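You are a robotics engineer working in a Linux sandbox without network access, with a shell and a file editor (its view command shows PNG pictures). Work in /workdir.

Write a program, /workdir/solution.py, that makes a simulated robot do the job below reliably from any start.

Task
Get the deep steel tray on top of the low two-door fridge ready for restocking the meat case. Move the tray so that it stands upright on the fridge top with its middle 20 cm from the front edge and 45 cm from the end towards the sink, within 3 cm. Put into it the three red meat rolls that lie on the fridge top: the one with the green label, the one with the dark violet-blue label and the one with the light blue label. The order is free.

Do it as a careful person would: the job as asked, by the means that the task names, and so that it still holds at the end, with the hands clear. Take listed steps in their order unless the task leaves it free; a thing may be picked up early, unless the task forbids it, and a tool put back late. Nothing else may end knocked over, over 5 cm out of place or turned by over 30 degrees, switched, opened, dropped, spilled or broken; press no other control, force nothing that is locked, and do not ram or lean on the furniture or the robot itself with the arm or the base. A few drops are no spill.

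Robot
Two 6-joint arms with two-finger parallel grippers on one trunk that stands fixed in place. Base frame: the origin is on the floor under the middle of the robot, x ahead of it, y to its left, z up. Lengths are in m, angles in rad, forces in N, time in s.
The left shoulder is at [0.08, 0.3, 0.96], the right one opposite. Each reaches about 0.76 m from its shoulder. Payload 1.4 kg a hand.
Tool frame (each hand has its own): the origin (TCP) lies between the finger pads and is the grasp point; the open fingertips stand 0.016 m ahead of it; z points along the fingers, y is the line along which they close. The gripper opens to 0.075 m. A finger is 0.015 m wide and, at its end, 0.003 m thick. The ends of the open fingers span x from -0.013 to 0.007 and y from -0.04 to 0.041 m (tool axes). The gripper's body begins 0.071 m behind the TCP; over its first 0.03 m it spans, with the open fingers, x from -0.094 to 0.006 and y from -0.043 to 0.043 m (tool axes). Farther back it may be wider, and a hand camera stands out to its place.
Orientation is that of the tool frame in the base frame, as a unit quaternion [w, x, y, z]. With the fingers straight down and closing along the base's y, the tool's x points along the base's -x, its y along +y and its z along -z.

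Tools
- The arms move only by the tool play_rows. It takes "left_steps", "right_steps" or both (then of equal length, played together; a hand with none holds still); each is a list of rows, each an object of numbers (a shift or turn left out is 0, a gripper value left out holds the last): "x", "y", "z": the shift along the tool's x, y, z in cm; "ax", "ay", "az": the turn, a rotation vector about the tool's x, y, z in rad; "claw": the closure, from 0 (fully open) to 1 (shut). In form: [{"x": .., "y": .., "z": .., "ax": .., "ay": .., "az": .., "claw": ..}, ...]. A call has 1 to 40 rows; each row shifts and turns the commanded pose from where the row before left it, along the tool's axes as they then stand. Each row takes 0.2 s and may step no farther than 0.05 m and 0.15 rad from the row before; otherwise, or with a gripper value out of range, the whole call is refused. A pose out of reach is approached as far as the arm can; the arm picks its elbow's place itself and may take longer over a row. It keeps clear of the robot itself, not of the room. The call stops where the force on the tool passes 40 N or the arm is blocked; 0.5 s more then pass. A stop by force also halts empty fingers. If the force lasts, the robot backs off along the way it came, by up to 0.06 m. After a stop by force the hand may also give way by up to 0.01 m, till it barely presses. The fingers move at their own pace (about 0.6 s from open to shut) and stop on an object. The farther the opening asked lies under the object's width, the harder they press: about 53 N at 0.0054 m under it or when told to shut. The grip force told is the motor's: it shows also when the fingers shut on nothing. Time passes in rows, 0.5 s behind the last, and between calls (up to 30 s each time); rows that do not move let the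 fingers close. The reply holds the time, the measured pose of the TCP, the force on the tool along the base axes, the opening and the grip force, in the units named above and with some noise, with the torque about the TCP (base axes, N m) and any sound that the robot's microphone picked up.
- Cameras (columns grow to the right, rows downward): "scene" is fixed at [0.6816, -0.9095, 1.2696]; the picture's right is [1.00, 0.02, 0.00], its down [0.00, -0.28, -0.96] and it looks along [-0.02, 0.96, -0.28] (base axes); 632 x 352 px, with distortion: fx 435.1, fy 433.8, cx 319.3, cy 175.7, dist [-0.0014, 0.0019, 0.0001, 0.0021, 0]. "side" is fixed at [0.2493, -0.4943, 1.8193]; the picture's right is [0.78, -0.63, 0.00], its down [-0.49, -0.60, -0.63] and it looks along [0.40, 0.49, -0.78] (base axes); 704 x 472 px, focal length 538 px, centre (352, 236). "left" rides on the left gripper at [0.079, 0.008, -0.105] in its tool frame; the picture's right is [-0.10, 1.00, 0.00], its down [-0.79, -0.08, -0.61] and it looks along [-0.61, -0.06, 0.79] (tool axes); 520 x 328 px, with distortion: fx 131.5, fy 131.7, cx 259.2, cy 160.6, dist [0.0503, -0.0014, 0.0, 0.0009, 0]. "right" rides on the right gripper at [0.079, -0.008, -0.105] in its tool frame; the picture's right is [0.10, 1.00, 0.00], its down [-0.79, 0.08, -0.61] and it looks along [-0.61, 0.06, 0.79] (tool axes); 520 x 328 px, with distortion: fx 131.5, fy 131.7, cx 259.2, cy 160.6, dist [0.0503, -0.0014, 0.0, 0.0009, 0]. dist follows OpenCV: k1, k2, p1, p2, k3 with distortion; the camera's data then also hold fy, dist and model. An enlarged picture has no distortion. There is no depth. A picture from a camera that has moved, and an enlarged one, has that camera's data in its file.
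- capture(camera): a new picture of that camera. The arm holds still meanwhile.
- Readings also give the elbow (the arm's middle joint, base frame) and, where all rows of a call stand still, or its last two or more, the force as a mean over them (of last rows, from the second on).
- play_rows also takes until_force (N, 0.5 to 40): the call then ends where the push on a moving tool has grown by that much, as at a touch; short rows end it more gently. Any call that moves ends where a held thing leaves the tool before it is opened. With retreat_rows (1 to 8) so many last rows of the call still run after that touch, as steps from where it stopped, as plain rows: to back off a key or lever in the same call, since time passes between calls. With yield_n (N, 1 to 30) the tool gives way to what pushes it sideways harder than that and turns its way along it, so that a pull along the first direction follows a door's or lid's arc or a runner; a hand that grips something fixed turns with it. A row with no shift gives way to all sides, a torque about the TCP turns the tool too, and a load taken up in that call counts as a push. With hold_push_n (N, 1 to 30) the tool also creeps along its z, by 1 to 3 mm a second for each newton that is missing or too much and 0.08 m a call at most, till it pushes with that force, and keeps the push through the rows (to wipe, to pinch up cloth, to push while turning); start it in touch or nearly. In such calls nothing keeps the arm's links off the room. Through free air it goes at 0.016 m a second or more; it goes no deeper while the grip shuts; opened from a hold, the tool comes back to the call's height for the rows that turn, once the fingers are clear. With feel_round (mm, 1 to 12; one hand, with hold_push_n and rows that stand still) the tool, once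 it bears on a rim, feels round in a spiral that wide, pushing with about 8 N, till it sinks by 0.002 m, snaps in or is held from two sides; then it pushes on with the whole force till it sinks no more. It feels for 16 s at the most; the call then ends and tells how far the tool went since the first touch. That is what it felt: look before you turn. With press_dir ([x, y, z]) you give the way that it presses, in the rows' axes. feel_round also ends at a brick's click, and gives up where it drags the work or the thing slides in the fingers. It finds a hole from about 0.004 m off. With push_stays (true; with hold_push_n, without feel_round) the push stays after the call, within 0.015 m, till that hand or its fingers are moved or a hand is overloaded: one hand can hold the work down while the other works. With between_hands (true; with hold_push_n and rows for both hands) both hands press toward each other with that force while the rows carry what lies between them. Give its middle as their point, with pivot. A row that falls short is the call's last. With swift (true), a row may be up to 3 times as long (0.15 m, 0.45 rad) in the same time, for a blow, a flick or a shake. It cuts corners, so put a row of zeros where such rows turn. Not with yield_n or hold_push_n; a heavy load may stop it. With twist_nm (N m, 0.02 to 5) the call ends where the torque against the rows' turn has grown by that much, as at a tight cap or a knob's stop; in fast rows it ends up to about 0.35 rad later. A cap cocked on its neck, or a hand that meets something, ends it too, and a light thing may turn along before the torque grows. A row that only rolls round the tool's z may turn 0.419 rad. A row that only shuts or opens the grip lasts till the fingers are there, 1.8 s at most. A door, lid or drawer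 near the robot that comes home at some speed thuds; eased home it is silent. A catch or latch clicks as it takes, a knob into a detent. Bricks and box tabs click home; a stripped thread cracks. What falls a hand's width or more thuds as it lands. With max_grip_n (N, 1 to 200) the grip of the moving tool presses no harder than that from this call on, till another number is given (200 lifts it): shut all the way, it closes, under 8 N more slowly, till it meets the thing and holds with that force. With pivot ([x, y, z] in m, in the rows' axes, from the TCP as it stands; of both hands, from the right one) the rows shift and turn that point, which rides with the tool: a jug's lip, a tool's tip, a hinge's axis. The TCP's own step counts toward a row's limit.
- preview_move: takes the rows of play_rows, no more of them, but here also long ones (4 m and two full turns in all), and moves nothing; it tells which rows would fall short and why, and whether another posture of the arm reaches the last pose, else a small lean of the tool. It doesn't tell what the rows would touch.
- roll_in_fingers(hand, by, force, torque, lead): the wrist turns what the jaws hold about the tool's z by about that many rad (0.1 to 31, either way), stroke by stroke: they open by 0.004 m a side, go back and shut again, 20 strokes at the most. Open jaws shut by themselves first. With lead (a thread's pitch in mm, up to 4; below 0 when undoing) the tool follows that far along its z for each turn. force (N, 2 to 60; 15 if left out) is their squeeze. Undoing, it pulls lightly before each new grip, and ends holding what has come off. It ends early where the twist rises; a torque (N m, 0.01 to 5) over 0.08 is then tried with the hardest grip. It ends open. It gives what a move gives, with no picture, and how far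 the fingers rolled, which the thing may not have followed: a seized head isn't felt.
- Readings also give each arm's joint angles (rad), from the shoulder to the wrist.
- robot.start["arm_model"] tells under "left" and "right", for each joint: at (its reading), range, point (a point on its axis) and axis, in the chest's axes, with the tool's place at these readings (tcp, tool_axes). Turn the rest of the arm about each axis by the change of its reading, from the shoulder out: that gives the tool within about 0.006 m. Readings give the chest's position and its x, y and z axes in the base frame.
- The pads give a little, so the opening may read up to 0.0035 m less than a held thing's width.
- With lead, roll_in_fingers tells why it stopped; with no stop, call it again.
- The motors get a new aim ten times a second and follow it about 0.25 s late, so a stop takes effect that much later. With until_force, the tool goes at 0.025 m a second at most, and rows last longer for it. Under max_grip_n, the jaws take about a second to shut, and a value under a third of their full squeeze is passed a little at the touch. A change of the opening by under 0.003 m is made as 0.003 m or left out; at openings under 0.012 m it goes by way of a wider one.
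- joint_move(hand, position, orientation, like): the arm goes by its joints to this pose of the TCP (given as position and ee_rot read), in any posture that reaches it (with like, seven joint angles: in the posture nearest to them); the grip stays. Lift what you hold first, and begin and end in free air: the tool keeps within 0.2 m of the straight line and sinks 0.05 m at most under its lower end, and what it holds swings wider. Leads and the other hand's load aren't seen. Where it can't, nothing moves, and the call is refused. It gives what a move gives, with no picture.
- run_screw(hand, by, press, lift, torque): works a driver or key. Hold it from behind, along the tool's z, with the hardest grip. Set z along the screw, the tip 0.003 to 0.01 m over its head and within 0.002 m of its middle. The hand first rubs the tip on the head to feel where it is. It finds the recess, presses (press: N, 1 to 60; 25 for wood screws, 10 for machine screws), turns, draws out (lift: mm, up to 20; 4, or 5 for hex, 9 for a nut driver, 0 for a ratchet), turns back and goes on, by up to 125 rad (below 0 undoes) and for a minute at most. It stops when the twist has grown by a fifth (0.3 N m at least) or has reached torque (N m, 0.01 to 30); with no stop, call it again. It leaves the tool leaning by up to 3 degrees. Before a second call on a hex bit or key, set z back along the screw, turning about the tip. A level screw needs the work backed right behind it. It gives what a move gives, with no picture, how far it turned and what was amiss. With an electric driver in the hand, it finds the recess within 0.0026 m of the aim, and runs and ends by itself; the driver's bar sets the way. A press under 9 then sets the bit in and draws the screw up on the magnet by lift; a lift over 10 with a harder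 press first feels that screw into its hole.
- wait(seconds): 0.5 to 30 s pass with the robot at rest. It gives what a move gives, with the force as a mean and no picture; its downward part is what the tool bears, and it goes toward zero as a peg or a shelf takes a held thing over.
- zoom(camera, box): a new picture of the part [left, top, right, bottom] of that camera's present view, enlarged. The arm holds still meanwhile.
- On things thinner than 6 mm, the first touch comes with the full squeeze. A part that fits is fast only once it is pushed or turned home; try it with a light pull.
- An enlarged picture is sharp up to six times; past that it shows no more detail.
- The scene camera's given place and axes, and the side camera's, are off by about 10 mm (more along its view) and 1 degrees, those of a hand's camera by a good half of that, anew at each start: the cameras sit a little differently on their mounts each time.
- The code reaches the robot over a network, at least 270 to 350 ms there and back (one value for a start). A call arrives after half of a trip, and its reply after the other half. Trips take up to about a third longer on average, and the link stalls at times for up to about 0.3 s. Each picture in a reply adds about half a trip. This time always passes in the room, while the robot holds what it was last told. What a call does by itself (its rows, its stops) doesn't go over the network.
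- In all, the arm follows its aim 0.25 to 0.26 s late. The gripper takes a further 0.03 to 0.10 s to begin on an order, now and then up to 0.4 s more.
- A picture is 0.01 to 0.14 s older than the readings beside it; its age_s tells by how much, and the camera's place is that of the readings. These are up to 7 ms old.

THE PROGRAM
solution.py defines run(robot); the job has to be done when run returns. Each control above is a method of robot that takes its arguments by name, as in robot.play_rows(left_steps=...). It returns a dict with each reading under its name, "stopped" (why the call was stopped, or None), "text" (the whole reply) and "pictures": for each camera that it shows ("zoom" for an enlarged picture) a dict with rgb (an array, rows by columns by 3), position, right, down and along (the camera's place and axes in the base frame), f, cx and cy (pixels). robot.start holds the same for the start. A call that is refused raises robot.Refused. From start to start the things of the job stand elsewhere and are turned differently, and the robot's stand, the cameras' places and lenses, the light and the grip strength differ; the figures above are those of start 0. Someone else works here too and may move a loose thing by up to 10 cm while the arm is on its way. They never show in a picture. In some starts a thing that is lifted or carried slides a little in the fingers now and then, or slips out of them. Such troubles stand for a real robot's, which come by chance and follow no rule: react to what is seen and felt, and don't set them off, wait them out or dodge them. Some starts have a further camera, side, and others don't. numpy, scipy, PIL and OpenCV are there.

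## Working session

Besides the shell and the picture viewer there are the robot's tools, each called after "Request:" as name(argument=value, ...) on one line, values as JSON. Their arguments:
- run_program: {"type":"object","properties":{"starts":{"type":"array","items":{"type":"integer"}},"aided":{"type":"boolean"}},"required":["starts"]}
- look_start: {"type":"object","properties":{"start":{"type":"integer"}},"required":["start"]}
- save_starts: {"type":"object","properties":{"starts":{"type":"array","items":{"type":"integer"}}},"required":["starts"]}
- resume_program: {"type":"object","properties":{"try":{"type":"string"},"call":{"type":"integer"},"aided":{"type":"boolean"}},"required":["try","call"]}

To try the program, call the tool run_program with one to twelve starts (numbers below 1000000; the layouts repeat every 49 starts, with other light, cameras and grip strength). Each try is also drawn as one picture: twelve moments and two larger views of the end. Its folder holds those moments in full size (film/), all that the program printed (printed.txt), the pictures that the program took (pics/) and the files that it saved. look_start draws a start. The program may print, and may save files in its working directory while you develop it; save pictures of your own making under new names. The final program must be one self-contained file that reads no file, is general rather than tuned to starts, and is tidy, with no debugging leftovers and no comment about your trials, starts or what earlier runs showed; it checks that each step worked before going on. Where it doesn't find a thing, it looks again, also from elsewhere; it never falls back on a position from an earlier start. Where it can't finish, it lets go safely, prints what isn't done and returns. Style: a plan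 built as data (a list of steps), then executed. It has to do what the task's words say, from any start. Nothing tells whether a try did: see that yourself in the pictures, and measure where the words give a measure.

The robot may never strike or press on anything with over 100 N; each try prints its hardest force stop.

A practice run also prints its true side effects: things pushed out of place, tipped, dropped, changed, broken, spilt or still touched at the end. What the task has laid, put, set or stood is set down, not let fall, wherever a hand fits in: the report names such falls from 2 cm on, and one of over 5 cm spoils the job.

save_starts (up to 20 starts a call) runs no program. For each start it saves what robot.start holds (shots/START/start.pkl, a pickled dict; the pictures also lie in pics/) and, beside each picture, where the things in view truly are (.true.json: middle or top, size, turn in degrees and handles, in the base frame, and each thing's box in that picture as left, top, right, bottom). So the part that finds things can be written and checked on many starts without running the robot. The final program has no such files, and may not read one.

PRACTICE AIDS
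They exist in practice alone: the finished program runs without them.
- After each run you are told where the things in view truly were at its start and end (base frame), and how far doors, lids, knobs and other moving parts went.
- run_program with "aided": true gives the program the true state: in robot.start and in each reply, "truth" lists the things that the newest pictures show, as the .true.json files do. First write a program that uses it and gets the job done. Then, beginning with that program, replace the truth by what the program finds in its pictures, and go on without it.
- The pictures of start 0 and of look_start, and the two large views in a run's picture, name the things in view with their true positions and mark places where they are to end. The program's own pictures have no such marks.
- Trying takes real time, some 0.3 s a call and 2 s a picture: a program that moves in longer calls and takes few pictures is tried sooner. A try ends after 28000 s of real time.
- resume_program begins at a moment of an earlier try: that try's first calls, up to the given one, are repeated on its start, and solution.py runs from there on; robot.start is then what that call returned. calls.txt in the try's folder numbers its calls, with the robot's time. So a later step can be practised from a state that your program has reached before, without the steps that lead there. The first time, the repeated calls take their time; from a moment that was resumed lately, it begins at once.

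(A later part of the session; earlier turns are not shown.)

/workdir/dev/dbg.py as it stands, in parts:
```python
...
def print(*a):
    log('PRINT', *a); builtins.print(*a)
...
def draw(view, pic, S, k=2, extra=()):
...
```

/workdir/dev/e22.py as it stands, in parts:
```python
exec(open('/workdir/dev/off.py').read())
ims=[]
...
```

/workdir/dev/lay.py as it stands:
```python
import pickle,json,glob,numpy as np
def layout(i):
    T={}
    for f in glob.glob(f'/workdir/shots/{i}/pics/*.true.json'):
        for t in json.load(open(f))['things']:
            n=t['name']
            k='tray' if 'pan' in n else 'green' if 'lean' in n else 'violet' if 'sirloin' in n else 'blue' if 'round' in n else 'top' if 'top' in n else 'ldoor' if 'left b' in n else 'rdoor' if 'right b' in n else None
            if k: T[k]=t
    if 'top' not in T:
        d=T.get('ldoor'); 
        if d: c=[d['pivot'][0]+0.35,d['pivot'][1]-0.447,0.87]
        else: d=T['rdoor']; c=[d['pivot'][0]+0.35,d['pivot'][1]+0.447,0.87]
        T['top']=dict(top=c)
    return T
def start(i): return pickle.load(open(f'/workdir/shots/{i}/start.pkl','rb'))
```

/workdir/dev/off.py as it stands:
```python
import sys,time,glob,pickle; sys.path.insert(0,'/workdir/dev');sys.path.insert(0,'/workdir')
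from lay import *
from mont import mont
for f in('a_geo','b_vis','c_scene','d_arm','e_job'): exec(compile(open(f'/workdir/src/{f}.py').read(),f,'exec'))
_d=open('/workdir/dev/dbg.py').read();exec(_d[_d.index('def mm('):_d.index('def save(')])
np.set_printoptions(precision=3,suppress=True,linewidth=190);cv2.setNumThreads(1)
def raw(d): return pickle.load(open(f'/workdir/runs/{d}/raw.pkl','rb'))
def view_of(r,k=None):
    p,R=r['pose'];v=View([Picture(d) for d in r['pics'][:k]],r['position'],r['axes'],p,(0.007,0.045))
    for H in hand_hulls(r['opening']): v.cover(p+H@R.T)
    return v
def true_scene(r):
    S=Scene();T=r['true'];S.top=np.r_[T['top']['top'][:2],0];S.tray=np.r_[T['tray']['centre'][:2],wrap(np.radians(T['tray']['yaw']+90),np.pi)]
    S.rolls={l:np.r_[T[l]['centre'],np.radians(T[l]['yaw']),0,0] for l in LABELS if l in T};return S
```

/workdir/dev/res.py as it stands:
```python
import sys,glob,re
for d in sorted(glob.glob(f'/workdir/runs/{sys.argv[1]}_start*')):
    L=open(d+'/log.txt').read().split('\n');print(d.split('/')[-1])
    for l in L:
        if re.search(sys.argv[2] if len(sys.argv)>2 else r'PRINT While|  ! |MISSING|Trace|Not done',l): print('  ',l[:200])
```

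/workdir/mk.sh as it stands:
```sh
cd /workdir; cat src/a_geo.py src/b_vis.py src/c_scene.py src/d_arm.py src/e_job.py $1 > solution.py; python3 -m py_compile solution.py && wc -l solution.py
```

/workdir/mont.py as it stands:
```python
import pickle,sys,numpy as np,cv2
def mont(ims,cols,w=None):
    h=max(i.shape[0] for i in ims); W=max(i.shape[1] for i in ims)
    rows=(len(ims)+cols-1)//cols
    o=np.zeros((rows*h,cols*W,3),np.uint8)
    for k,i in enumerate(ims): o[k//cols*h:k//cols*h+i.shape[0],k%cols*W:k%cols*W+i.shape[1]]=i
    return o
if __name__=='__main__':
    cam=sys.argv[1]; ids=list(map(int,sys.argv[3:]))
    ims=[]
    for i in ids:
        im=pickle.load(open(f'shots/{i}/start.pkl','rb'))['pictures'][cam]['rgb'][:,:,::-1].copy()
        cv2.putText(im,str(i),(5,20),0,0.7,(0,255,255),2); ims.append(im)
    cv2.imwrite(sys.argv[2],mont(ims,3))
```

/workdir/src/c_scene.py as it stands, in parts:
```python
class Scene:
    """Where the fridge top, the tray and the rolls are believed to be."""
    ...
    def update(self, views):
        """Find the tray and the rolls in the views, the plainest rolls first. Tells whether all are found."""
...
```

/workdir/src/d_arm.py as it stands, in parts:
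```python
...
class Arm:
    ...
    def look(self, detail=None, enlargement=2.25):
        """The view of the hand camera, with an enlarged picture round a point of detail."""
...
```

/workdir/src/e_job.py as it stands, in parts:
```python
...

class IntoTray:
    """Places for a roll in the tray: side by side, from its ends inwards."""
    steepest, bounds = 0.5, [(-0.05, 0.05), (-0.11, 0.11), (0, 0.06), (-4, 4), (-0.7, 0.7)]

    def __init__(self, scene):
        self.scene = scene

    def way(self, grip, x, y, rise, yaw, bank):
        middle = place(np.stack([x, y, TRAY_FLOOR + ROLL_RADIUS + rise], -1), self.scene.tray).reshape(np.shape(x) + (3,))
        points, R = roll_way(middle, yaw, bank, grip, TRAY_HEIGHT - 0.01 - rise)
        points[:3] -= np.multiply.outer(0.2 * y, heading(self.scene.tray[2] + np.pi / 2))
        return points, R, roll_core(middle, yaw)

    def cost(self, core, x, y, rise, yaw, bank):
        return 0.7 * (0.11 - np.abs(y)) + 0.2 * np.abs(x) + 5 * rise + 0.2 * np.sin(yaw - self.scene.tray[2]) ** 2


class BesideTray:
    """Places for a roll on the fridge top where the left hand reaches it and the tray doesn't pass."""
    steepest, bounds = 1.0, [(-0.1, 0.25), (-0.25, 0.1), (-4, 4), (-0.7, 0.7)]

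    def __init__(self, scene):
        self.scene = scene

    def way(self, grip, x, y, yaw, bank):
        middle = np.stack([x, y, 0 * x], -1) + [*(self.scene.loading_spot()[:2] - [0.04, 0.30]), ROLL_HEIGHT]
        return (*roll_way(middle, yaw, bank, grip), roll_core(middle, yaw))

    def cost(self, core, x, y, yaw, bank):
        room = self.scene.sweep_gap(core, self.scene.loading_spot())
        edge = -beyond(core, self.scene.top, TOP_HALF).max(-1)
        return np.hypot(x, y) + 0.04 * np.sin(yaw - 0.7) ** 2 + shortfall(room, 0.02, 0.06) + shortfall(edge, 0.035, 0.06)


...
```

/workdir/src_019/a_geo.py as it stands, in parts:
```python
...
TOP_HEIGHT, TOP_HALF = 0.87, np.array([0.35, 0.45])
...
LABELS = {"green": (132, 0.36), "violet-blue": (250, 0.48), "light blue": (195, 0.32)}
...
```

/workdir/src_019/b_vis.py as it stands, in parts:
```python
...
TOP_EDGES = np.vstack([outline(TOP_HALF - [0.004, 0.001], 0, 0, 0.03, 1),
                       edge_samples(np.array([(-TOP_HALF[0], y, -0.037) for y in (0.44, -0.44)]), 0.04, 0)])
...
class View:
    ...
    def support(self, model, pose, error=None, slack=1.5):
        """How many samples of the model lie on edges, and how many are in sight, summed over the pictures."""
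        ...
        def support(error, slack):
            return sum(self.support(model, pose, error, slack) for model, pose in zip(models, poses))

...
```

```bash
cd /workdir && python3 dev/res.py 021; for d in runs/021_*; do echo $d $(grep BEARINGS $d/log.txt | cut -c20-200); grep -E "  load|  touch|  open" $d/log.txt | cut -c7-90 | tr '\n' ';' | sed -E 's/ +/ /g; s/touch ([0-9]+) ([0-9]+) cmd (-[0-9]+) \[[^]]*\]/t\1>\2/g; s/open (left|right) \[ ?[-0-9]+ +[-0-9]+ +([0-9]+)\][^;]*/o\2/g'; echo; done
```

```text
021_start28
021_start29
021_start30
021_start31
021_start34
021_start36
021_start38
021_start41
runs/021_start28 left [0.1 0.4 0. 1.3 1.5 2.6][0 5 0] right [ 0. 0.3 -0.3 -1.3 1. -0.2][-10 4 1] top e[-6 10]0.2
 o959; o959; load arm [-2 2 0] pitch -1 q0.08 e[3 5 2]2 0.0627; load arm [-4 1 2] pitch 1 q0.09 e[2 2 2]1 0.0627; t919>914; o912; t906>894; o894; load arm [0 4 3] pitch -3 q0.22 e[2 5 3]2 0.0616; t918>909; o906; o900; t901>904; o904; load arm [ 0 0 -1] pitch -1 q0.41 e[ 4 1 -1]2 0.0616; t921>910; o911; o958;
runs/021_start29 left [ 0.9 0.2 -0.1 -3.5 -1.8 -2.2][-7 3 1] right [ 0.1 0.6 -0.2 -1.9 -0.1 -4.6][-3 4 -1] top e[5 4]0.2
 o956; load arm [-4 0 1] pitch 0 q0.14 e[3 0 1]1 0.0613; t918>910; o909; t911>893; o893; load arm [-5 0 10] pitch 1 q0.33 e[2 1 5]1 0.0613; t913>906; o896; t909>907; o907; load arm [-1 2 -1] pitch 0 q0.32 e[ 4 0 -2]2 0.0617; t917>906; o907; o960;
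runs/021_start30 left [0.3 0.1 0.2 3.6 1.6 2.9][ 8 -5 0] right [ 0.5 0.5 -0.7 -1.1 -0.9 -0.4][-6 0 0] top e[-1 3]0.2
 load arm [ 4 2 -2] pitch -5 q0.13 e[2 3 0]0 0.061; t909>901; o902; t910>890; o890; load arm [11 2 -6] pitch 0 q0.30 e[ 4 6 -3]1 0.0613; t911>893; o899; t901>902; o902; load arm [4 4 0] pitch -1 q0.22 e[1 5 4]1 0.0616; t910>902; o902; o959;
runs/021_start31 left [ 0.2 0.4 0. 1.7 -1.2 2.6][ 6 -5 -1] right [-0.2 0.3 -0.4 -1.9 0.8 -4.2][-8 -4 0] top e[-1 -6]-0.0
 o962; load arm [ 2 -1 3] pitch -1 q0.29 e[6 2 2]1 0.0624; t915>904; o901; t910>900; o900; load arm [-2 -1 8] pitch -1 q0.17 e[0 0 6]1 0.0617; t911>904; o896; t900>902; o902; load arm [2 1 3] pitch -1 q0.40 e[4 1 0]1 0.0615; t907>899; o896; o961;
runs/021_start34 left [ 0.8 0.2 0. 1.9 -2.3 2.3][ 1 7 -3] right [-0.7 0. 0. -0.3 3.1 4. ][-8 -2 0] top e[-6 7]0.3
 o966; load arm [-3 2 -1] pitch 0 q0.39 e[ 4 3 -1]0 0.0625; t917>906; o907; t910>898; o898; load arm [-2 4 4] pitch -1 q0.06 e[1 5 1]1 0.0614; t909>900; o896; t917>915; o915; load arm [-1 3 7] pitch -1 q0.26 e[-1 2 2]0 0.0614; t907>900; o893; o960;
runs/021_start36 left [-0.1 0.1 0.1 -0.2 0. 4.3][-2 2 -1] right [-0.3 0.1 -0.4 0.7 0.5 5.5][ 2 -4 -1] top e[-1 -1]0.1
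 o960; load arm [6 0 0] pitch 1 q0.24 e[ 5 4 -1]-1 0.0616; t915>903; o903; t912>891; o891; load arm [-4 2 10] pitch 0 q0.14 e[-1 3 2]1 0.0611; t915>908; o899; o919; t917>903; o903; load arm [5 3 4] pitch 1 q0.26 e[3 8 5]-1 0.0619; t916>909; o905; o963;
runs/021_start38 left [-0.2 0.6 -0.3 -0.7 1.2 -0.9][ 5 -2 1] right [-0.3 0.4 -0.5 -2. -0.8 0.3][-4 -1 1] top e[10 -3]-0.3
 o963; load arm [ 6 1 -3] pitch -2 q0.24 e[7 4 0]0 0.0619; load arm [ 8 5 -3] pitch -1 q0.29 e[8 8 0]0 0.0619; t924>911; o914; t914>903; o903; load arm [-1 2 4] pitch 0 q0.27 e[ 3 1 -2]1 0.0616; t915>902; o898; t909>906; o906; load arm [4 0 1] pitch 0 q0.51 e[4 3 0]0 0.0617; t914>905; o904; o960;
runs/021_start41 left [ 0.4 0. -0. 0.4 -0.2 -0.4][ 3 5 -2] right [-0.2 0.3 -0.5 -1. 1.8 -0.3][-3 1 0] top e[0 8]0.4
 o966; load arm [ -8 6 -10] pitch -5 q0.13 e[-6 8 -7]1 0.0613; load arm [ 2 7 -9] pitch 1 q0.11 e[ 6 8 -6]0 0.0613; t911>893; o902; load arm [2 3 0] pitch 0 q0.09 e[ 3 3 -1]0 0.0618; t937>913; o913; t901>904; o904; load arm [-2 -2 -3] pitch -5 q0.16 e[-1 -1 6]1 0.0613; load arm [ 2 2 -11] pitch 3 q0.12 e[ 2 4 -1]0 0.0613; t911>898; o909; o959;
```

```bash
cd /workdir && for d in runs/01[789]_* runs/02*; do awk -v d=$d '{if($2=="SURVEY" && $1-t>45) print d, $0; t=$1}' $d/log.txt | cut -c1-220; done; echo; cat runs/02*/log.txt | grep SURVEY | grep -oE "q0\.[0-9]+" | sort | uniq -c | head -14; cat runs/021*/log.txt | grep -E "  roll" | grep -oE "q0\.[0-9]+e\[[^]]*\][-0-9]+" | tr '\n' ' '
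```

```text
runs/017_start11   550 SURVEY d18 #40  tray[494 299]-2e[3 1]0 g[482 204]1,s8,q0.49e[ 3 -1 -2]0 v[507 391]177,s-38,q0.45e[5 0 1]-2 l[ 686 -236]-65,s118,q0.36e[4 0 2]-1
runs/019_start12   348 SURVEY d08 #23  tray[434 300]0e[1 0]0 g[393  -6]44,s12,q0.47e[ 2 -2  0]0 v[409 229]177,s10,q0.39e[ 4 -1 -2]0 l[ 776 -220]16,s12,q0.45e[ 2 -1 -1]0
runs/020_start12   490 SURVEY d06 #20  tray[435 299]0e[2 0]0 g[395  -3]43,s13,q0.48e[ 2 -1  0]1 v[435 375]179,s-14,q0.41e[4 0 0]2 l[ 776 -221]16,s9,q0.46e[1 0 0]0

      1 q0.22
      1 q0.23
      4 q0.25
      3 q0.28
      1 q0.31
      2 q0.32
      7 q0.33
      6 q0.34
      4 q0.35
      3 q0.36
      2 q0.37
      9 q0.38
      9 q0.39
     11 q0.40
q0.49e[11  1  0]-1 q0.51e[ 4 -3  0]0 q0.52e[ 2 -2  0]0 q0.53e[-11  -6   0]2 q0.47e[-5 -4  0]2 q0.72e[ 3 -1  0]0 q0.60e[6 7 0]3 q0.40e[ 0 -8  0]-1 q0.55e[ 5 -9  0]1 q0.60e[0 1 0]1 q0.65e[ 6 12  0]0 q0.72e[2 4 0]3 q0.50e[3 7 0]0 q0.52e[ 3 -3  0]-1 q0.59e[-2  0  0]0 q0.42e[5 0 0]0 q0.64e[3 3 0]1 q0.51e[ 5 -1  0]1 q0.42e[ 1 -4  0]1 q0.48e[ 2 -4  0]1 q0.48e[3 3 0]3 q0.69e[1 2 0]1 q0.52e[ 4 -2  0]-1 q0.51e[ 2 -1  0]1 q0.52e[ 5 -8  0]0 q0.45e[ -9 -10   0]4 q0.62e[1 1 0]0 q0.55e[6 2 0]3 q0.52e[ 8 -2  0]-1 q0.53e[4 2 0]0 q0.51e[-7 10  0]2 q0.64e[ 5 -2  0]0 q0.65e[-1  9  0]-1 q0.45e[-4  5  0]1 q0.57e[-3 -5  0]2 q0.56e[1 4 0]3 q0.54e[ 1 -4  0]-1 q0.64e[ 0 -1  0]-1 q0.46e[ 3 -6  0]0 q0.50e[11 -4  0]1 q0.46e[1 1 0]2 q0.65e[ 2 -2  0]1 
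```

```bash
cd /workdir && export OMP_NUM_THREADS=1 OPENBLAS_NUM_THREADS=1 && cat > dev/e24.py <<'EOF'
exec(open('/workdir/dev/off.py').read())
ims=[]
for d,ks in(('020_start12',(15,16)),('019_start12',(18,19)),('017_start11',(35,36))):
    R=raw(d);S=Scene();S.top,S.tray,S.rolls=R[ks[0]]['scene'];V=[view_of(R[k]) for k in ks]
    for v in V: v.spread=np.repeat([.007,.03],3)
    print(d,[R[k]['clock'] for k in ks],[len(R[k]['pics']) for k in ks],S.update(V),list(S.rolls),[np.divide(*v.support(TOP_EDGES,S.top)).round(2) for v in V],{l:R[ks[1]]['true'][l]['centre'] for l in LABELS})
    ims+=[draw(v,v.pictures[-1],S,1) for v in V]
cv2.imwrite('/tmp/e24.png',mont([cv2.resize(i,(700,440)) for i in ims],2))
EOF
python3 dev/e24.py
```

```text
020_start12 [411.1, 421.1] [2, 2] True ['green', 'violet-blue', 'light blue'] [np.float64(0.63), np.float64(0.65)] {'green': [0.401, -0.001, 0.901], 'violet-blue': [0.439, 0.376, 0.905], 'light blue': [0.783, -0.219, 0.901]}
019_start12 [266.5, 277.0] [2, 2] True ['green', 'light blue', 'violet-blue'] [np.float64(0.64), np.float64(0.65)] {'green': [0.401, -0.004, 0.901], 'violet-blue': [0.414, 0.23, 0.905], 'light blue': [0.783, -0.219, 0.901]}
017_start11 [474.1, 481.6] [2, 2] True ['green', 'violet-blue', 'light blue'] [np.float64(0.6), np.float64(0.66)] {'green': [0.479, 0.206, 0.905], 'violet-blue': [0.502, 0.392, 0.905], 'light blue': [0.682, -0.235, 0.901]}
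```

View /tmp/e24.png

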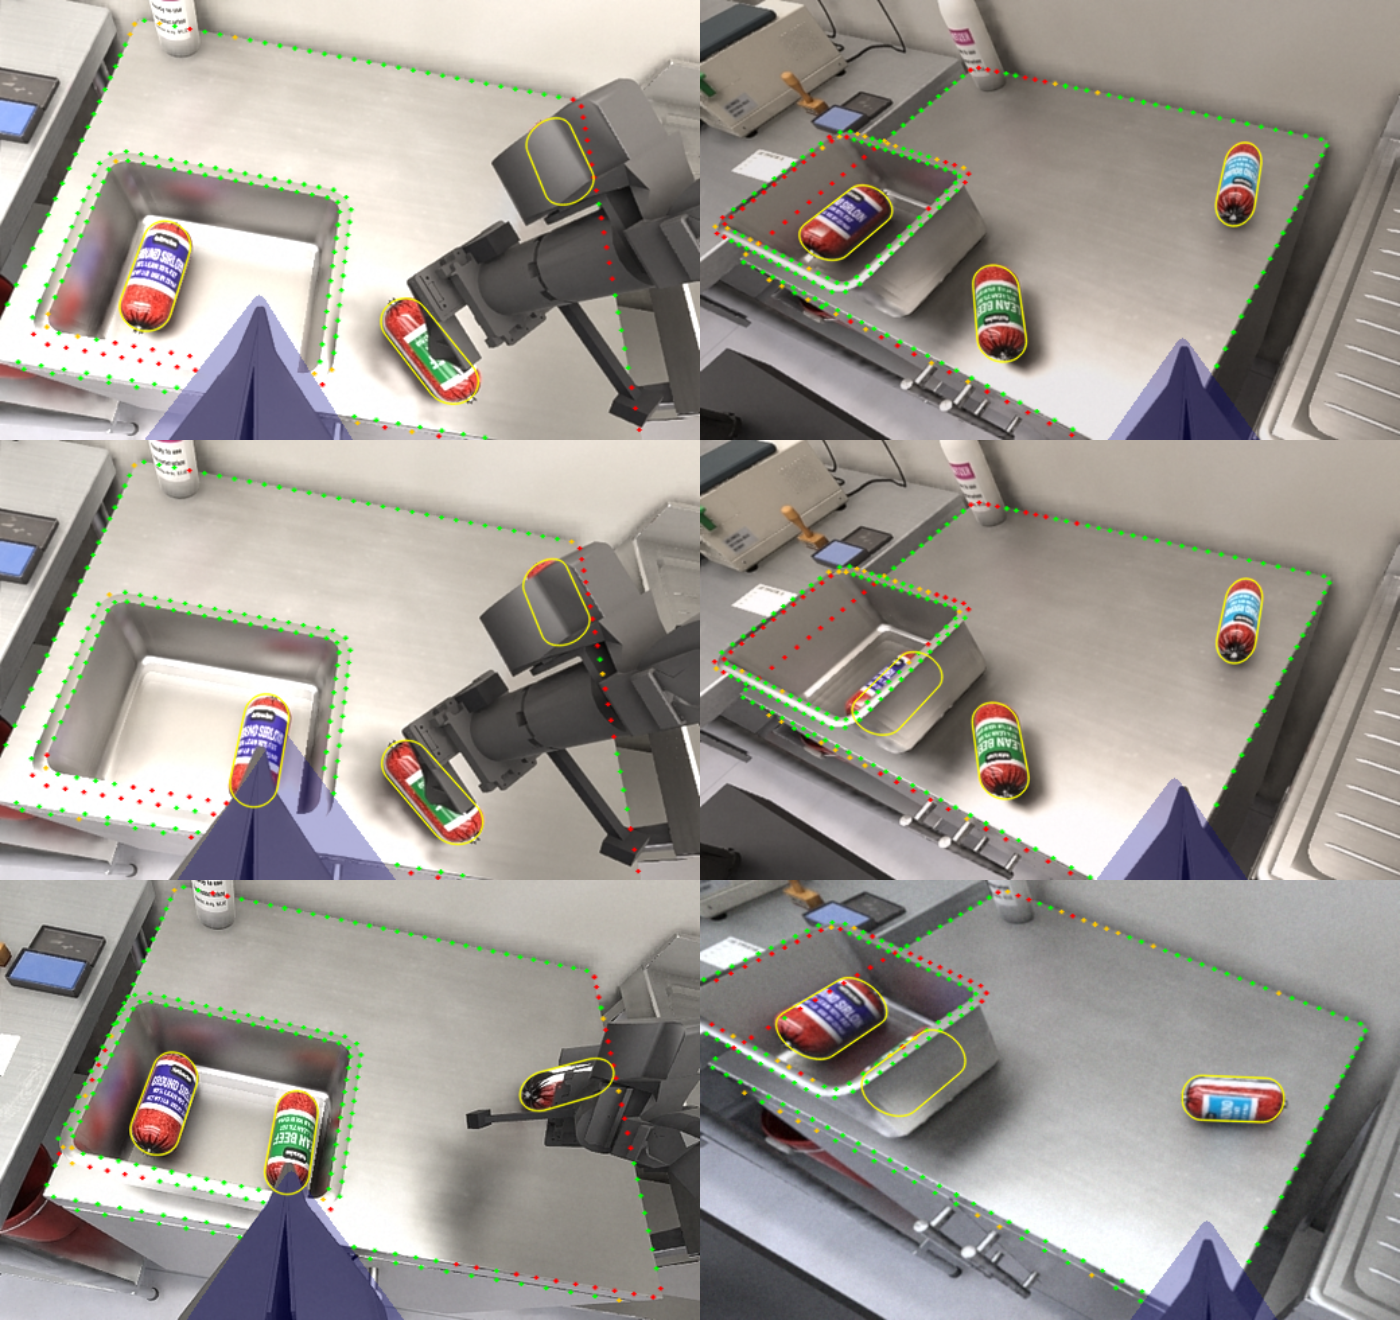

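```bash
cd /workdir && cat > dev/sub.py <<'EOF'
def sub(p,*pairs):
    p='/workdir/src/'+p+'.py';s=open(p).read()
    for a,b in pairs:
        assert s.count(a)==1,(p,a,s.count(a))
        s=s.replace(a,b)
    open(p,'w').write(s)
EOF
cd dev && python3 - <<'EOF'
from sub import sub
sub('e_job',("""        views = []
        for arm in self.arms:
            with suppress""","""        for arm in self.arms:
            with suppress"""),
("""            views.append(arm.look(np.array([0.62, 0.1, TOP_HEIGHT]), 1.8))
""","""        views = [arm.look(np.array([0.62, 0.1, TOP_HEIGHT]), 1.8) for arm in self.arms]
"""))
EOF
cd .. && sh mk.sh dev/dbg.py
```

```text
1393 solution.py
```

Request:
run_program(starts=[47,61,68,100,101,102,103,104], aided=true)

```text
start 47: the program ran to its end; ended at 573 s after 266 calls; force stops 0; side effects: none; picture: runs/022_start47/film.png
truly, at the start (base frame, m): steel pan middle [0.533, 0.177, 0.92], turned -90.0 degrees; bench fridge top top [0.698, 0.08, 0.87], turned -90.0 degrees; one-pound lean beef roll middle [0.614, -0.224, 0.901], turned -117.0 degrees; one-pound ground sirloin roll middle [0.467, -0.137, 0.901], turned 113.0 degrees; one-pound ground round roll middle [0.779, -0.19, 0.901], turned -103.0 degrees; left bench fridge door middle [0.37, 0.303, 0.546], turned to 0.0 degrees (shut 0.0, open 105.0); right bench fridge door middle [0.37, -0.143, 0.546], turned to 0.0 degrees (shut 0.0, open 105.0)
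truly, at the end (base frame, m): steel pan middle [0.55, 0.089, 0.92], turned -89.0 degrees; bench fridge top top [0.698, 0.08, 0.87], turned -90.0 degrees; one-pound lean beef roll middle [0.559, 0.177, 0.905], turned -5.0 degrees; one-pound ground sirloin roll middle [0.57, -0.006, 0.905], turned 164.0 degrees; one-pound ground round roll middle [0.545, 0.089, 0.905], turned -4.0 degrees
truly, parts that move: left bench fridge door turns from 0 (shut) to 105 (open) degrees: 0 at the start, 0 to 0 on the way, 0 at the end; right bench fridge door turns from 0 (shut) to 105 (open) degrees: 0 at the start, 0 to 0 on the way, 0 at the end; lid release turns from 0 (shut) to 14 (open) degrees: -0 at the start, -0 to -0 on the way, -0 at the end
The tray is at its place with the three rolls in it.

start 61: the program ran to its end; ended at 498 s after 225 calls; force stops 0; side effects: none; picture: runs/022_start61/film.png
truly, at the start (base frame, m): steel pan middle [0.664, 0.235, 0.92], turned -90.0 degrees; bench fridge top top [0.648, 0.13, 0.87], turned -90.0 degrees; one-pound lean beef roll middle [0.542, -0.242, 0.901], turned 82.0 degrees; one-pound ground sirloin roll middle [0.387, -0.234, 0.901], turned 168.0 degrees; one-pound ground round roll middle [0.783, -0.219, 0.901], turned 16.0 degrees; log card middle [0.5, 0.76, 0.88], turned -86.0 degrees; right bench fridge door middle [0.32, -0.093, 0.546], turned to 0.0 degrees (shut 0.0, open 105.0)
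truly, at the end (base frame, m): steel pan middle [0.493, 0.134, 0.92], turned -89.0 degrees; bench fridge top top [0.648, 0.13, 0.87], turned -90.0 degrees; one-pound lean beef roll middle [0.494, 0.032, 0.905], turned 0.0 degrees; one-pound ground sirloin roll middle [0.493, 0.218, 0.905], turned -179.0 degrees; one-pound ground round roll middle [0.495, 0.108, 0.905], turned 180.0 degrees
truly, parts that move: right bench fridge door turns from 0 (shut) to 105 (open) degrees: 0 at the start, 0 to 0 on the way, 0 at the end; left bench fridge door turns from 0 (shut) to 105 (open) degrees: 0 at the start, 0 to 0 on the way, 0 at the end
The tray is at its place with the three rolls in it.

start 68: the program ran to its end; ended at 471 s after 223 calls; force stops 0; side effects: none; picture: runs/022_start68/film.png
truly, at the start (base frame, m): steel pan middle [0.588, 0.217, 0.92], turned -90.0 degrees; bench fridge top top [0.648, 0.08, 0.87], turned -90.0 degrees; one-pound lean beef roll middle [0.474, -0.267, 0.901], turned -88.0 degrees; one-pound ground sirloin roll middle [0.359, -0.085, 0.901], turned -3.0 degrees; one-pound ground round roll middle [0.695, -0.28, 0.901], turned 94.0 degrees
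truly, at the end (base frame, m): steel pan middle [0.495, 0.085, 0.92], turned -90.0 degrees; bench fridge top top [0.648, 0.08, 0.87], turned -90.0 degrees; one-pound lean beef roll middle [0.494, -0.009, 0.905], turned -180.0 degrees; one-pound ground sirloin roll middle [0.494, 0.167, 0.905], turned 0.0 degrees; one-pound ground round roll middle [0.492, 0.071, 0.905], turned 180.0 degrees
truly, parts that move: lid release turns from 0 (shut) to 14 (open) degrees: -0 at the start, -0 to -0 on the way, -0 at the end; left bench fridge door turns from 0 (shut) to 105 (open) degrees: 0 at the start, 0 to 0 on the way, 0 at the end; right bench fridge door turns from 0 (shut) to 105 (open) degrees: 0 at the start, 0 to 0 on the way, 0 at the end
The tray is at its place with the three rolls in it.

start 100: the program ran to its end; ended at 500 s after 235 calls; force stops 0; side effects: none; picture: runs/022_start100/film.png
truly, at the start (base frame, m): steel pan middle [0.519, 0.274, 0.92], turned -90.0 degrees; bench fridge top top [0.698, 0.03, 0.87], turned -90.0 degrees; one-pound lean beef roll middle [0.482, -0.254, 0.901], turned 71.0 degrees; one-pound ground sirloin roll middle [0.373, -0.19, 0.901], turned -90.0 degrees; one-pound ground round roll middle [0.723, -0.24, 0.901], turned 172.0 degrees; right bench fridge door middle [0.37, -0.193, 0.546], turned to 0.0 degrees (shut 0.0, open 105.0)
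truly, at the end (base frame, m): steel pan middle [0.552, 0.038, 0.92], turned -90.0 degrees; bench fridge top top [0.698, 0.03, 0.87], turned -90.0 degrees; one-pound lean beef roll middle [0.559, -0.062, 0.905], turned -177.0 degrees; one-pound ground sirloin roll middle [0.549, 0.136, 0.905], turned 1.0 degrees; one-pound ground round roll middle [0.545, 0.048, 0.905], turned 180.0 degrees
truly, parts that move: right bench fridge door turns from 0 (shut) to 105 (open) degrees: 0 at the start, 0 to 0 on the way, 0 at the end; lid release turns from 0 (shut) to 14 (open) degrees: -0 at the start, -0 to -0 on the way, -0 at the end; left bench fridge door turns from 0 (shut) to 105 (open) degrees: 0 at the start, 0 to 0 on the way, 0 at the end
The tray is at its place with the three rolls in it.

start 101: the program ran to its end; ended at 506 s after 227 calls; force stops 0; side effects: none; picture: runs/022_start101/film.png
truly, at the start (base frame, m): steel pan middle [0.602, 0.249, 0.92], turned -90.0 degrees; bench fridge top top [0.698, 0.13, 0.87], turned -90.0 degrees; one-pound lean beef roll middle [0.626, -0.192, 0.901], turned -98.0 degrees; one-pound ground sirloin roll middle [0.432, -0.121, 0.901], turned 51.0 degrees; one-pound ground round roll middle [0.762, -0.225, 0.901], turned 46.0 degrees; left bench fridge door middle [0.37, 0.353, 0.546], turned to 0.0 degrees (shut 0.0, open 105.0); right bench fridge door middle [0.37, -0.093, 0.546], turned to 0.0 degrees (shut 0.0, open 105.0)
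truly, at the end (base frame, m): steel pan middle [0.546, 0.136, 0.92], turned -88.0 degrees; bench fridge top top [0.698, 0.13, 0.87], turned -90.0 degrees; one-pound lean beef roll middle [0.544, 0.033, 0.905], turned -174.0 degrees; one-pound ground sirloin roll middle [0.537, 0.217, 0.905], turned 178.0 degrees; one-pound ground round roll middle [0.544, 0.108, 0.905], turned 4.0 degrees
truly, parts that move: left bench fridge door turns from 0 (shut) to 105 (open) degrees: 0 at the start, 0 to 0 on the way, 0 at the end; right bench fridge door turns from 0 (shut) to 105 (open) degrees: 0 at the start, 0 to 0 on the way, 0 at the end; lid release turns from 0 (shut) to 14 (open) degrees: -0 at the start, -0 to -0 on the way, -0 at the end
The tray is at its place with the three rolls in it.

start 102: the program ran to its end; ended at 550 s after 262 calls; force stops 0; side effects: none; picture: runs/022_start102/film.png
truly, at the start (base frame, m): steel pan middle [0.733, 0.095, 0.92], turned -90.0 degrees; bench fridge top top [0.698, 0.08, 0.87], turned -90.0 degrees; one-pound lean beef roll middle [0.607, -0.261, 0.901], turned 108.0 degrees; one-pound ground sirloin roll middle [0.469, -0.078, 0.901], turned -157.0 degrees; one-pound ground round roll middle [0.798, -0.177, 0.901], turned -6.0 degrees; left bench fridge door middle [0.37, 0.303, 0.546], turned to 0.0 degrees (shut 0.0, open 105.0); right bench fridge door middle [0.37, -0.143, 0.546], turned to 0.0 degrees (shut 0.0, open 105.0)
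truly, at the end (base frame, m): steel pan middle [0.554, 0.083, 0.92], turned -89.0 degrees; bench fridge top top [0.698, 0.08, 0.87], turned -90.0 degrees; one-pound lean beef roll middle [0.563, 0.171, 0.905], turned 174.0 degrees; one-pound ground sirloin roll middle [0.55, -0.023, 0.905], turned 5.0 degrees; one-pound ground round roll middle [0.549, 0.052, 0.905], turned 7.0 degrees
truly, parts that move: left bench fridge door turns from 0 (shut) to 105 (open) degrees: 0 at the start, 0 to 0 on the way, 0 at the end; right bench fridge door turns from 0 (shut) to 105 (open) degrees: 0 at the start, 0 to 0 on the way, 0 at the end; lid release turns from 0 (shut) to 14 (open) degrees: -0 at the start, -0 to -0 on the way, -0 at the end
The tray is at its place with the three rolls in it.

start 103: the program ran to its end; ended at 615 s after 273 calls; force stops 0; side effects: none; picture: runs/022_start103/film.png
truly, at the start (base frame, m): steel pan middle [0.594, 0.349, 0.92], turned -90.0 degrees; bench fridge top top [0.698, 0.13, 0.87], turned -90.0 degrees; one-pound lean beef roll middle [0.604, -0.205, 0.901], turned -105.0 degrees; one-pound ground sirloin roll middle [0.431, -0.196, 0.901], turned -167.0 degrees; one-pound ground round roll middle [0.836, -0.222, 0.901], turned 9.0 degrees; left bench fridge door middle [0.37, 0.353, 0.546], turned to 0.0 degrees (shut 0.0, open 105.0); right bench fridge door middle [0.37, -0.093, 0.546], turned to 0.0 degrees (shut 0.0, open 105.0)
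truly, at the end (base frame, m): steel pan middle [0.549, 0.134, 0.92], turned -89.0 degrees; bench fridge top top [0.698, 0.13, 0.87], turned -90.0 degrees; one-pound lean beef roll middle [0.56, 0.034, 0.905], turned -174.0 degrees; one-pound ground sirloin roll middle [0.552, 0.223, 0.905], turned -6.0 degrees; one-pound ground round roll middle [0.559, 0.117, 0.905], turned 5.0 degrees
truly, parts that move: left bench fridge door turns from 0 (shut) to 105 (open) degrees: 0 at the start, 0 to 0 on the way, 0 at the end; right bench fridge door turns from 0 (shut) to 105 (open) degrees: 0 at the start, 0 to 0 on the way, 0 at the end
The tray is at its place with the three rolls in it.

start 104: the program ran to its end; ended at 496 s after 235 calls; force stops 0; side effects: none; picture: runs/022_start104/film.png
truly, at the start (base frame, m): steel pan middle [0.731, 0.174, 0.92], turned -90.0 degrees; bench fridge top top [0.748, 0.08, 0.87], turned -90.0 degrees; one-pound lean beef roll middle [0.547, -0.242, 0.901], turned 90.0 degrees; one-pound ground sirloin roll middle [0.448, -0.115, 0.901], turned 97.0 degrees; one-pound ground round roll middle [0.768, -0.241, 0.901], turned -111.0 degrees; left bench fridge door middle [0.42, 0.303, 0.546], turned to 0.0 degrees (shut 0.0, open 105.0); right bench fridge door middle [0.42, -0.143, 0.546], turned to 0.0 degrees (shut 0.0, open 105.0)
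truly, at the end (base frame, m): steel pan middle [0.599, 0.088, 0.92], turned -91.0 degrees; bench fridge top top [0.748, 0.08, 0.87], turned -90.0 degrees; one-pound lean beef roll middle [0.587, 0.167, 0.905], turned -10.0 degrees; one-pound ground sirloin roll middle [0.592, -0.011, 0.905], turned -177.0 degrees; one-pound ground round roll middle [0.586, 0.067, 0.905], turned -172.0 degrees
truly, parts that move: left bench fridge door turns from 0 (shut) to 105 (open) degrees: 0 at the start, 0 to 0 on the way, 0 at the end; right bench fridge door turns from 0 (shut) to 105 (open) degrees: 0 at the start, 0 to 0 on the way, 0 at the end; lid release turns from 0 (shut) to 14 (open) degrees: -0 at the start, -0 to -0 on the way, -0 at the end
The tray is at its place with the three rolls in it.
```

```bash
cd /workdir && python3 dev/res.py 022; for d in runs/022_*; do echo $d $(grep BEARINGS $d/log.txt | cut -c20-200); grep -E "TAKE|STROKE|MOVE" $d/log.txt | cut -c7-60 | sed -E 's/TAKE //; s/MOVE TRAY.*/T/; s/violet-blue/v/; s/light blue/l/; s/green/g/; s/left/L/; s/right/R/;s/IntoTray/in/;s/BesideTray/by/;s/NoneType/drag/' | tr '\n' ','; echo; done
```

```text
022_start100
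022_start101
022_start102
022_start103
022_start104
022_start47
022_start61
022_start68
runs/022_start100 left [-0.7 -0.2 -0.2 -0.7 2.4 1.9][-9 -5 -3] right [-0.3 0.5 0. 2.6 0.9 -3.1][ 5 -3 1] top e[-6 -2]0.1
T,L v in,R g by,L g in,R l by,L l in,T,
runs/022_start101 left [ 0.3 0.3 -0.1 3. -1.8 -1.9][ 7 -3 -2] right [ 0.4 0.5 -0.3 -1.3 -1.5 -1.7][-11 -4 0] top e[-5 -7]-0.0
T,L v in,R g by,L g in,R l by,L l in,T,
runs/022_start102 left [ 0.4 0. -0.4 -3.7 -1.1 2.3][-8 -2 -1] right [ 0. 0.2 -0.1 0.8 -0.6 -0.2][ 5 -5 -1] top e[ 5 -3]-0.0
T,L v in,R g by,L g in,R l drag,R l by,L l in,T,
runs/022_start103 left [ 0.7 0.5 -0.1 0.6 -1.1 3.3][4 1 1] right [ 0.2 -0. -0.1 -2.6 0.1 -1.7][-5 1 -2] top e[2 3]0.1
T,L v in,R g by,L g in,STROKE? l,R l drag,R l by,L l in,T,
runs/022_start104 left [ 0. 0.1 0. 2.1 -0.7 -1.2][-1 3 0] right [ 0.4 0.2 0.1 3.8 -1.9 1.6][5 1 0] top e[-9 0]-0.1
T,L v in,R g by,L g in,R l by,L l in,T,
runs/022_start47 left [-0.2 0.3 -0.3 -2. 0.8 -0.1][-2 -4 0] right [-0.3 0.4 -0.2 -2.4 0.5 -1.2][-5 -5 -2] top e[ 7 -7]-0.1
T,L v in,R g by,L g in,STROKE? l,R l drag,R l by,L l in,T,
runs/022_start61 left [ 0.6 0.4 -0.3 2.2 -1. 1.1][-5 5 -1] right [0.1 0.1 0.4 3.7 0.5 1.2][5 3 1] top e[-12 6]0.2
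T,L v in,R g by,L g in,R l by,L l in,T,
runs/022_start68 left [-0.8 0.3 -0.1 1.1 1.6 0.7][ 7 2 -3] right [-0.9 0.2 -0.5 -0.8 1.4 0.8][-6 -1 2] top e[ 1 -1]-0.3
T,L v in,R g by,L g in,R l by,L l in,T,
```

```bash
cd /workdir && for f in src/*.py; do awk -v f=$f 'length>140{print f":"NR": "length}' $f; done | tr '\n' ' '; python3 -m pyflakes --version 2>/dev/null; which pyflakes flake8 ruff pylint black 2>/dev/null
```

```text
src/a_geo.py:110: 143 src/b_vis.py:49: 141 src/b_vis.py:153: 163 src/b_vis.py:204: 146 src/b_vis.py:221: 158 src/c_scene.py:42: 150 src/c_scene.py:53: 157 src/c_scene.py:70: 148 src/c_scene.py:131: 162 src/d_arm.py:5: 147 src/d_arm.py:55: 144 src/d_arm.py:149: 143 src/d_arm.py:170: 153 src/d_arm.py:191: 143 src/e_job.py:18: 155 src/e_job.py:26: 146 src/e_job.py:27: 186 src/e_job.py:102: 153 src/e_job.py:106: 145 src/e_job.py:125: 146 src/e_job.py:143: 144 src/e_job.py:151: 160 src/e_job.py:184: 141 src/e_job.py:296: 141 src/e_job.py:360: 145 src/e_job.py:361: 162 
```

Request:
run_program(starts=[105,106,107,108,109,110,111,112], aided=true)

```text
start 105: the program ran to its end; ended at 484 s after 226 calls; force stops 0; side effects: none; picture: runs/023_start105/film.png
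truly, at the start (base frame, m): steel pan middle [0.575, 0.214, 0.92], turned -90.0 degrees; bench fridge top top [0.648, 0.08, 0.87], turned -90.0 degrees; one-pound lean beef roll middle [0.485, -0.311, 0.901], turned 161.0 degrees; one-pound ground sirloin roll middle [0.387, -0.116, 0.901], turned -59.0 degrees; one-pound ground round roll middle [0.748, -0.203, 0.901], turned -123.0 degrees
truly, at the end (base frame, m): steel pan middle [0.496, 0.083, 0.92], turned -92.0 degrees; bench fridge top top [0.648, 0.08, 0.87], turned -90.0 degrees; one-pound lean beef roll middle [0.498, 0.166, 0.905], turned -4.0 degrees; one-pound ground sirloin roll middle [0.511, -0.014, 0.905], turned -15.0 degrees; one-pound ground round roll middle [0.504, 0.075, 0.905], turned 178.0 degrees
truly, parts that move: lid release turns from 0 (shut) to 14 (open) degrees: -0 at the start, -0 to -0 on the way, -0 at the end; left bench fridge door turns from 0 (shut) to 105 (open) degrees: 0 at the start, 0 to 0 on the way, 0 at the end; right bench fridge door turns from 0 (shut) to 105 (open) degrees: 0 at the start, 0 to 0 on the way, 0 at the end
The tray is at its place with the three rolls in it.

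start 106: the program ran to its end; ended at 643 s after 273 calls; force stops 0; side effects: none; picture: runs/023_start106/film.png
truly, at the start (base frame, m): steel pan middle [0.662, 0.256, 0.92], turned -90.0 degrees; bench fridge top top [0.648, 0.08, 0.87], turned -90.0 degrees; one-pound lean beef roll middle [0.526, -0.304, 0.901], turned -129.0 degrees; one-pound ground sirloin roll middle [0.447, -0.098, 0.901], turned 72.0 degrees; one-pound ground round roll middle [0.819, -0.218, 0.901], turned -118.0 degrees
truly, at the end (base frame, m): steel pan middle [0.502, 0.08, 0.92], turned -87.0 degrees; bench fridge top top [0.648, 0.08, 0.87], turned -90.0 degrees; one-pound lean beef roll middle [0.493, 0.189, 0.905], turned -177.0 degrees; one-pound ground sirloin roll middle [0.507, 0.021, 0.905], turned 127.0 degrees; one-pound ground round roll middle [0.509, 0.126, 0.905], turned -178.0 degrees
truly, parts that move: lid release turns from 0 (shut) to 14 (open) degrees: -0 at the start, -0 to -0 on the way, -0 at the end; left bench fridge door turns from 0 (shut) to 105 (open) degrees: 0 at the start, 0 to 0 on the way, 0 at the end; right bench fridge door turns from 0 (shut) to 105 (open) degrees: 0 at the start, 0 to 0 on the way, 0 at the end
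The tray is at its place with the three rolls in it.

start 107: the program ran to its end; ended at 629 s after 282 calls; force stops 0; side effects: none; picture: runs/023_start107/film.png
truly, at the start (base frame, m): steel pan middle [0.561, 0.207, 0.92], turned -90.0 degrees; bench fridge top top [0.648, 0.08, 0.87], turned -90.0 degrees; one-pound lean beef roll middle [0.531, -0.268, 0.901], turned 3.0 degrees; one-pound ground sirloin roll middle [0.409, -0.056, 0.901], turned 52.0 degrees; one-pound ground round roll middle [0.778, -0.258, 0.901], turned -4.0 degrees
truly, at the end (base frame, m): steel pan middle [0.495, 0.084, 0.92], turned -91.0 degrees; bench fridge top top [0.648, 0.08, 0.87], turned -90.0 degrees; one-pound lean beef roll middle [0.496, 0.175, 0.905], turned 179.0 degrees; one-pound ground sirloin roll middle [0.497, -0.013, 0.905], turned 175.0 degrees; one-pound ground round roll middle [0.501, 0.074, 0.905], turned 0.0 degrees
truly, parts that move: lid release turns from 0 (shut) to 14 (open) degrees: -0 at the start, -0 to -0 on the way, -0 at the end; left bench fridge door turns from 0 (shut) to 105 (open) degrees: 0 at the start, 0 to 0 on the way, 0 at the end; right bench fridge door turns from 0 (shut) to 105 (open) degrees: 0 at the start, 0 to 0 on the way, 0 at the end
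While putting the roll with the light blue label into the tray: the right hand finds no way down
While putting the roll with the light blue label into the tray: the right hand finds no way down
The tray is at its place with the three rolls in it.

start 108: the program ran to its end; ended at 697 s after 324 calls; force stops 0; side effects: none; picture: runs/023_start108/film.png
truly, at the start (base frame, m): steel pan middle [0.571, 0.325, 0.92], turned -90.0 degrees; bench fridge top top [0.748, 0.13, 0.87], turned -90.0 degrees; one-pound lean beef roll middle [0.612, -0.256, 0.901], turned 52.0 degrees; one-pound ground sirloin roll middle [0.488, -0.051, 0.901], turned 143.0 degrees; one-pound ground round roll middle [0.801, -0.236, 0.901], turned -38.0 degrees; left bench fridge door middle [0.42, 0.353, 0.546], turned to 0.0 degrees (shut 0.0, open 105.0); right bench fridge door middle [0.42, -0.093, 0.546], turned to 0.0 degrees (shut 0.0, open 105.0)
truly, at the end (base frame, m): steel pan middle [0.601, 0.137, 0.92], turned -88.0 degrees; bench fridge top top [0.748, 0.13, 0.87], turned -90.0 degrees; one-pound lean beef roll middle [0.626, 0.053, 0.905], turned -24.0 degrees; one-pound ground sirloin roll middle [0.597, 0.226, 0.905], turned -174.0 degrees; one-pound ground round roll middle [0.59, 0.141, 0.905], turned 6.0 degrees
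truly, parts that move: left bench fridge door turns from 0 (shut) to 105 (open) degrees: 0 at the start, 0 to 0 on the way, 0 at the end; right bench fridge door turns from 0 (shut) to 105 (open) degrees: 0 at the start, 0 to 0 on the way, 0 at the end
While putting the roll with the light blue label into the tray: the right hand finds no way down
While putting the roll with the light blue label into the tray: the right hand finds no way down
The tray is at its place with the three rolls in it.

start 109: the program ran to its end; ended at 702 s after 295 calls; force stops 0; side effects: none; picture: runs/023_start109/film.png
truly, at the start (base frame, m): steel pan middle [0.693, 0.189, 0.92], turned -90.0 degrees; bench fridge top top [0.698, 0.08, 0.87], turned -90.0 degrees; one-pound lean beef roll middle [0.574, -0.293, 0.901], turned 56.0 degrees; one-pound ground sirloin roll middle [0.525, -0.065, 0.901], turned -180.0 degrees; one-pound ground round roll middle [0.83, -0.186, 0.901], turned -62.0 degrees; left bench fridge door middle [0.37, 0.303, 0.546], turned to 0.0 degrees (shut 0.0, open 105.0); right bench fridge door middle [0.37, -0.143, 0.546], turned to 0.0 degrees (shut 0.0, open 105.0)
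truly, at the end (base frame, m): steel pan middle [0.55, 0.086, 0.92], turned -90.0 degrees; bench fridge top top [0.698, 0.08, 0.87], turned -90.0 degrees; one-pound lean beef roll middle [0.55, -0.016, 0.905], turned 7.0 degrees; one-pound ground sirloin roll middle [0.546, 0.176, 0.905], turned 178.0 degrees; one-pound ground round roll middle [0.542, 0.063, 0.905], turned 11.0 degrees
truly, parts that move: left bench fridge door turns from 0 (shut) to 105 (open) degrees: 0 at the start, 0 to 0 on the way, 0 at the end; right bench fridge door turns from 0 (shut) to 105 (open) degrees: 0 at the start, 0 to 0 on the way, 0 at the end; lid release turns from 0 (shut) to 14 (open) degrees: -0 at the start, -0 to -0 on the way, -0 at the end
The tray is at its place with the three rolls in it.

start 110: the program ran to its end; ended at 611 s after 282 calls; force stops 0; side effects: none; picture: runs/023_start110/film.png
truly, at the start (base frame, m): steel pan middle [0.664, 0.235, 0.92], turned -90.0 degrees; bench fridge top top [0.648, 0.13, 0.87], turned -90.0 degrees; one-pound lean beef roll middle [0.542, -0.242, 0.901], turned 82.0 degrees; one-pound ground sirloin roll middle [0.387, -0.234, 0.901], turned 168.0 degrees; one-pound ground round roll middle [0.783, -0.219, 0.901], turned 16.0 degrees; log card middle [0.5, 0.76, 0.88], turned -86.0 degrees; right bench fridge door middle [0.32, -0.093, 0.546], turned to 0.0 degrees (shut 0.0, open 105.0)
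truly, at the end (base frame, m): steel pan middle [0.495, 0.137, 0.92], turned -90.0 degrees; bench fridge top top [0.648, 0.13, 0.87], turned -90.0 degrees; one-pound lean beef roll middle [0.502, 0.222, 0.905], turned -5.0 degrees; one-pound ground sirloin roll middle [0.495, 0.04, 0.905], turned 176.0 degrees; one-pound ground round roll middle [0.498, 0.126, 0.905], turned 3.0 degrees
truly, parts that move: right bench fridge door turns from 0 (shut) to 105 (open) degrees: 0 at the start, 0 to 0 on the way, 0 at the end; left bench fridge door turns from 0 (shut) to 105 (open) degrees: 0 at the start, 0 to 0 on the way, 0 at the end
While putting the roll with the light blue label into the tray: the right hand finds no way down
While putting the roll with the light blue label into the tray: the right hand finds no way down
The tray is at its place with the three rolls in it.

start 111: the program ran to its end; ended at 497 s after 230 calls; force stops 0; side effects: none; picture: runs/023_start111/film.png
truly, at the start (base frame, m): steel pan middle [0.58, 0.191, 0.92], turned -90.0 degrees; bench fridge top top [0.648, 0.13, 0.87], turned -90.0 degrees; one-pound lean beef roll middle [0.469, -0.25, 0.901], turned 10.0 degrees; one-pound ground sirloin roll middle [0.526, -0.055, 0.901], turned 4.0 degrees; one-pound ground round roll middle [0.728, -0.153, 0.901], turned 139.0 degrees; log card middle [0.5, 0.76, 0.88], turned -86.0 degrees; right bench fridge door middle [0.32, -0.093, 0.546], turned to 0.0 degrees (shut 0.0, open 105.0)
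truly, at the end (base frame, m): steel pan middle [0.501, 0.137, 0.92], turned -89.0 degrees; bench fridge top top [0.648, 0.13, 0.87], turned -90.0 degrees; one-pound lean beef roll middle [0.498, 0.227, 0.905], turned 165.0 degrees; one-pound ground sirloin roll middle [0.516, 0.033, 0.905], turned -3.0 degrees; one-pound ground round roll middle [0.51, 0.115, 0.905], turned -177.0 degrees
truly, parts that move: right bench fridge door turns from 0 (shut) to 105 (open) degrees: 0 at the start, 0 to 0 on the way, 0 at the end; left bench fridge door turns from 0 (shut) to 105 (open) degrees: 0 at the start, 0 to 0 on the way, 0 at the end
The tray is at its place with the three rolls in it.

start 112: the program ran to its end; ended at 553 s after 258 calls; force stops 0; side effects: none; picture: runs/023_start112/film.png
truly, at the start (base frame, m): steel pan middle [0.532, 0.304, 0.92], turned -90.0 degrees; bench fridge top top [0.698, 0.13, 0.87], turned -90.0 degrees; one-pound lean beef roll middle [0.634, -0.179, 0.901], turned 67.0 degrees; one-pound ground sirloin roll middle [0.455, -0.096, 0.901], turned 139.0 degrees; one-pound ground round roll middle [0.835, -0.201, 0.901], turned -172.0 degrees; log card middle [0.55, 0.76, 0.88], turned -86.0 degrees; left bench fridge door middle [0.37, 0.353, 0.546], turned to 0.0 degrees (shut 0.0, open 105.0); right bench fridge door middle [0.37, -0.093, 0.546], turned to 0.0 degrees (shut 0.0, open 105.0)
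truly, at the end (base frame, m): steel pan middle [0.544, 0.131, 0.92], turned -90.0 degrees; bench fridge top top [0.698, 0.13, 0.87], turned -90.0 degrees; one-pound lean beef roll middle [0.537, 0.033, 0.905], turned 14.0 degrees; one-pound ground sirloin roll middle [0.562, 0.222, 0.905], turned -160.0 degrees; one-pound ground round roll middle [0.536, 0.111, 0.905], turned -172.0 degrees
truly, parts that move: left bench fridge door turns from 0 (shut) to 105 (open) degrees: 0 at the start, 0 to 0 on the way, 0 at the end; right bench fridge door turns from 0 (shut) to 105 (open) degrees: 0 at the start, 0 to 0 on the way, 0 at the end; lid release turns from 0 (shut) to 14 (open) degrees: -0 at the start, -0 to -0 on the way, -0 at the end
The tray is at its place with the three rolls in it.
```

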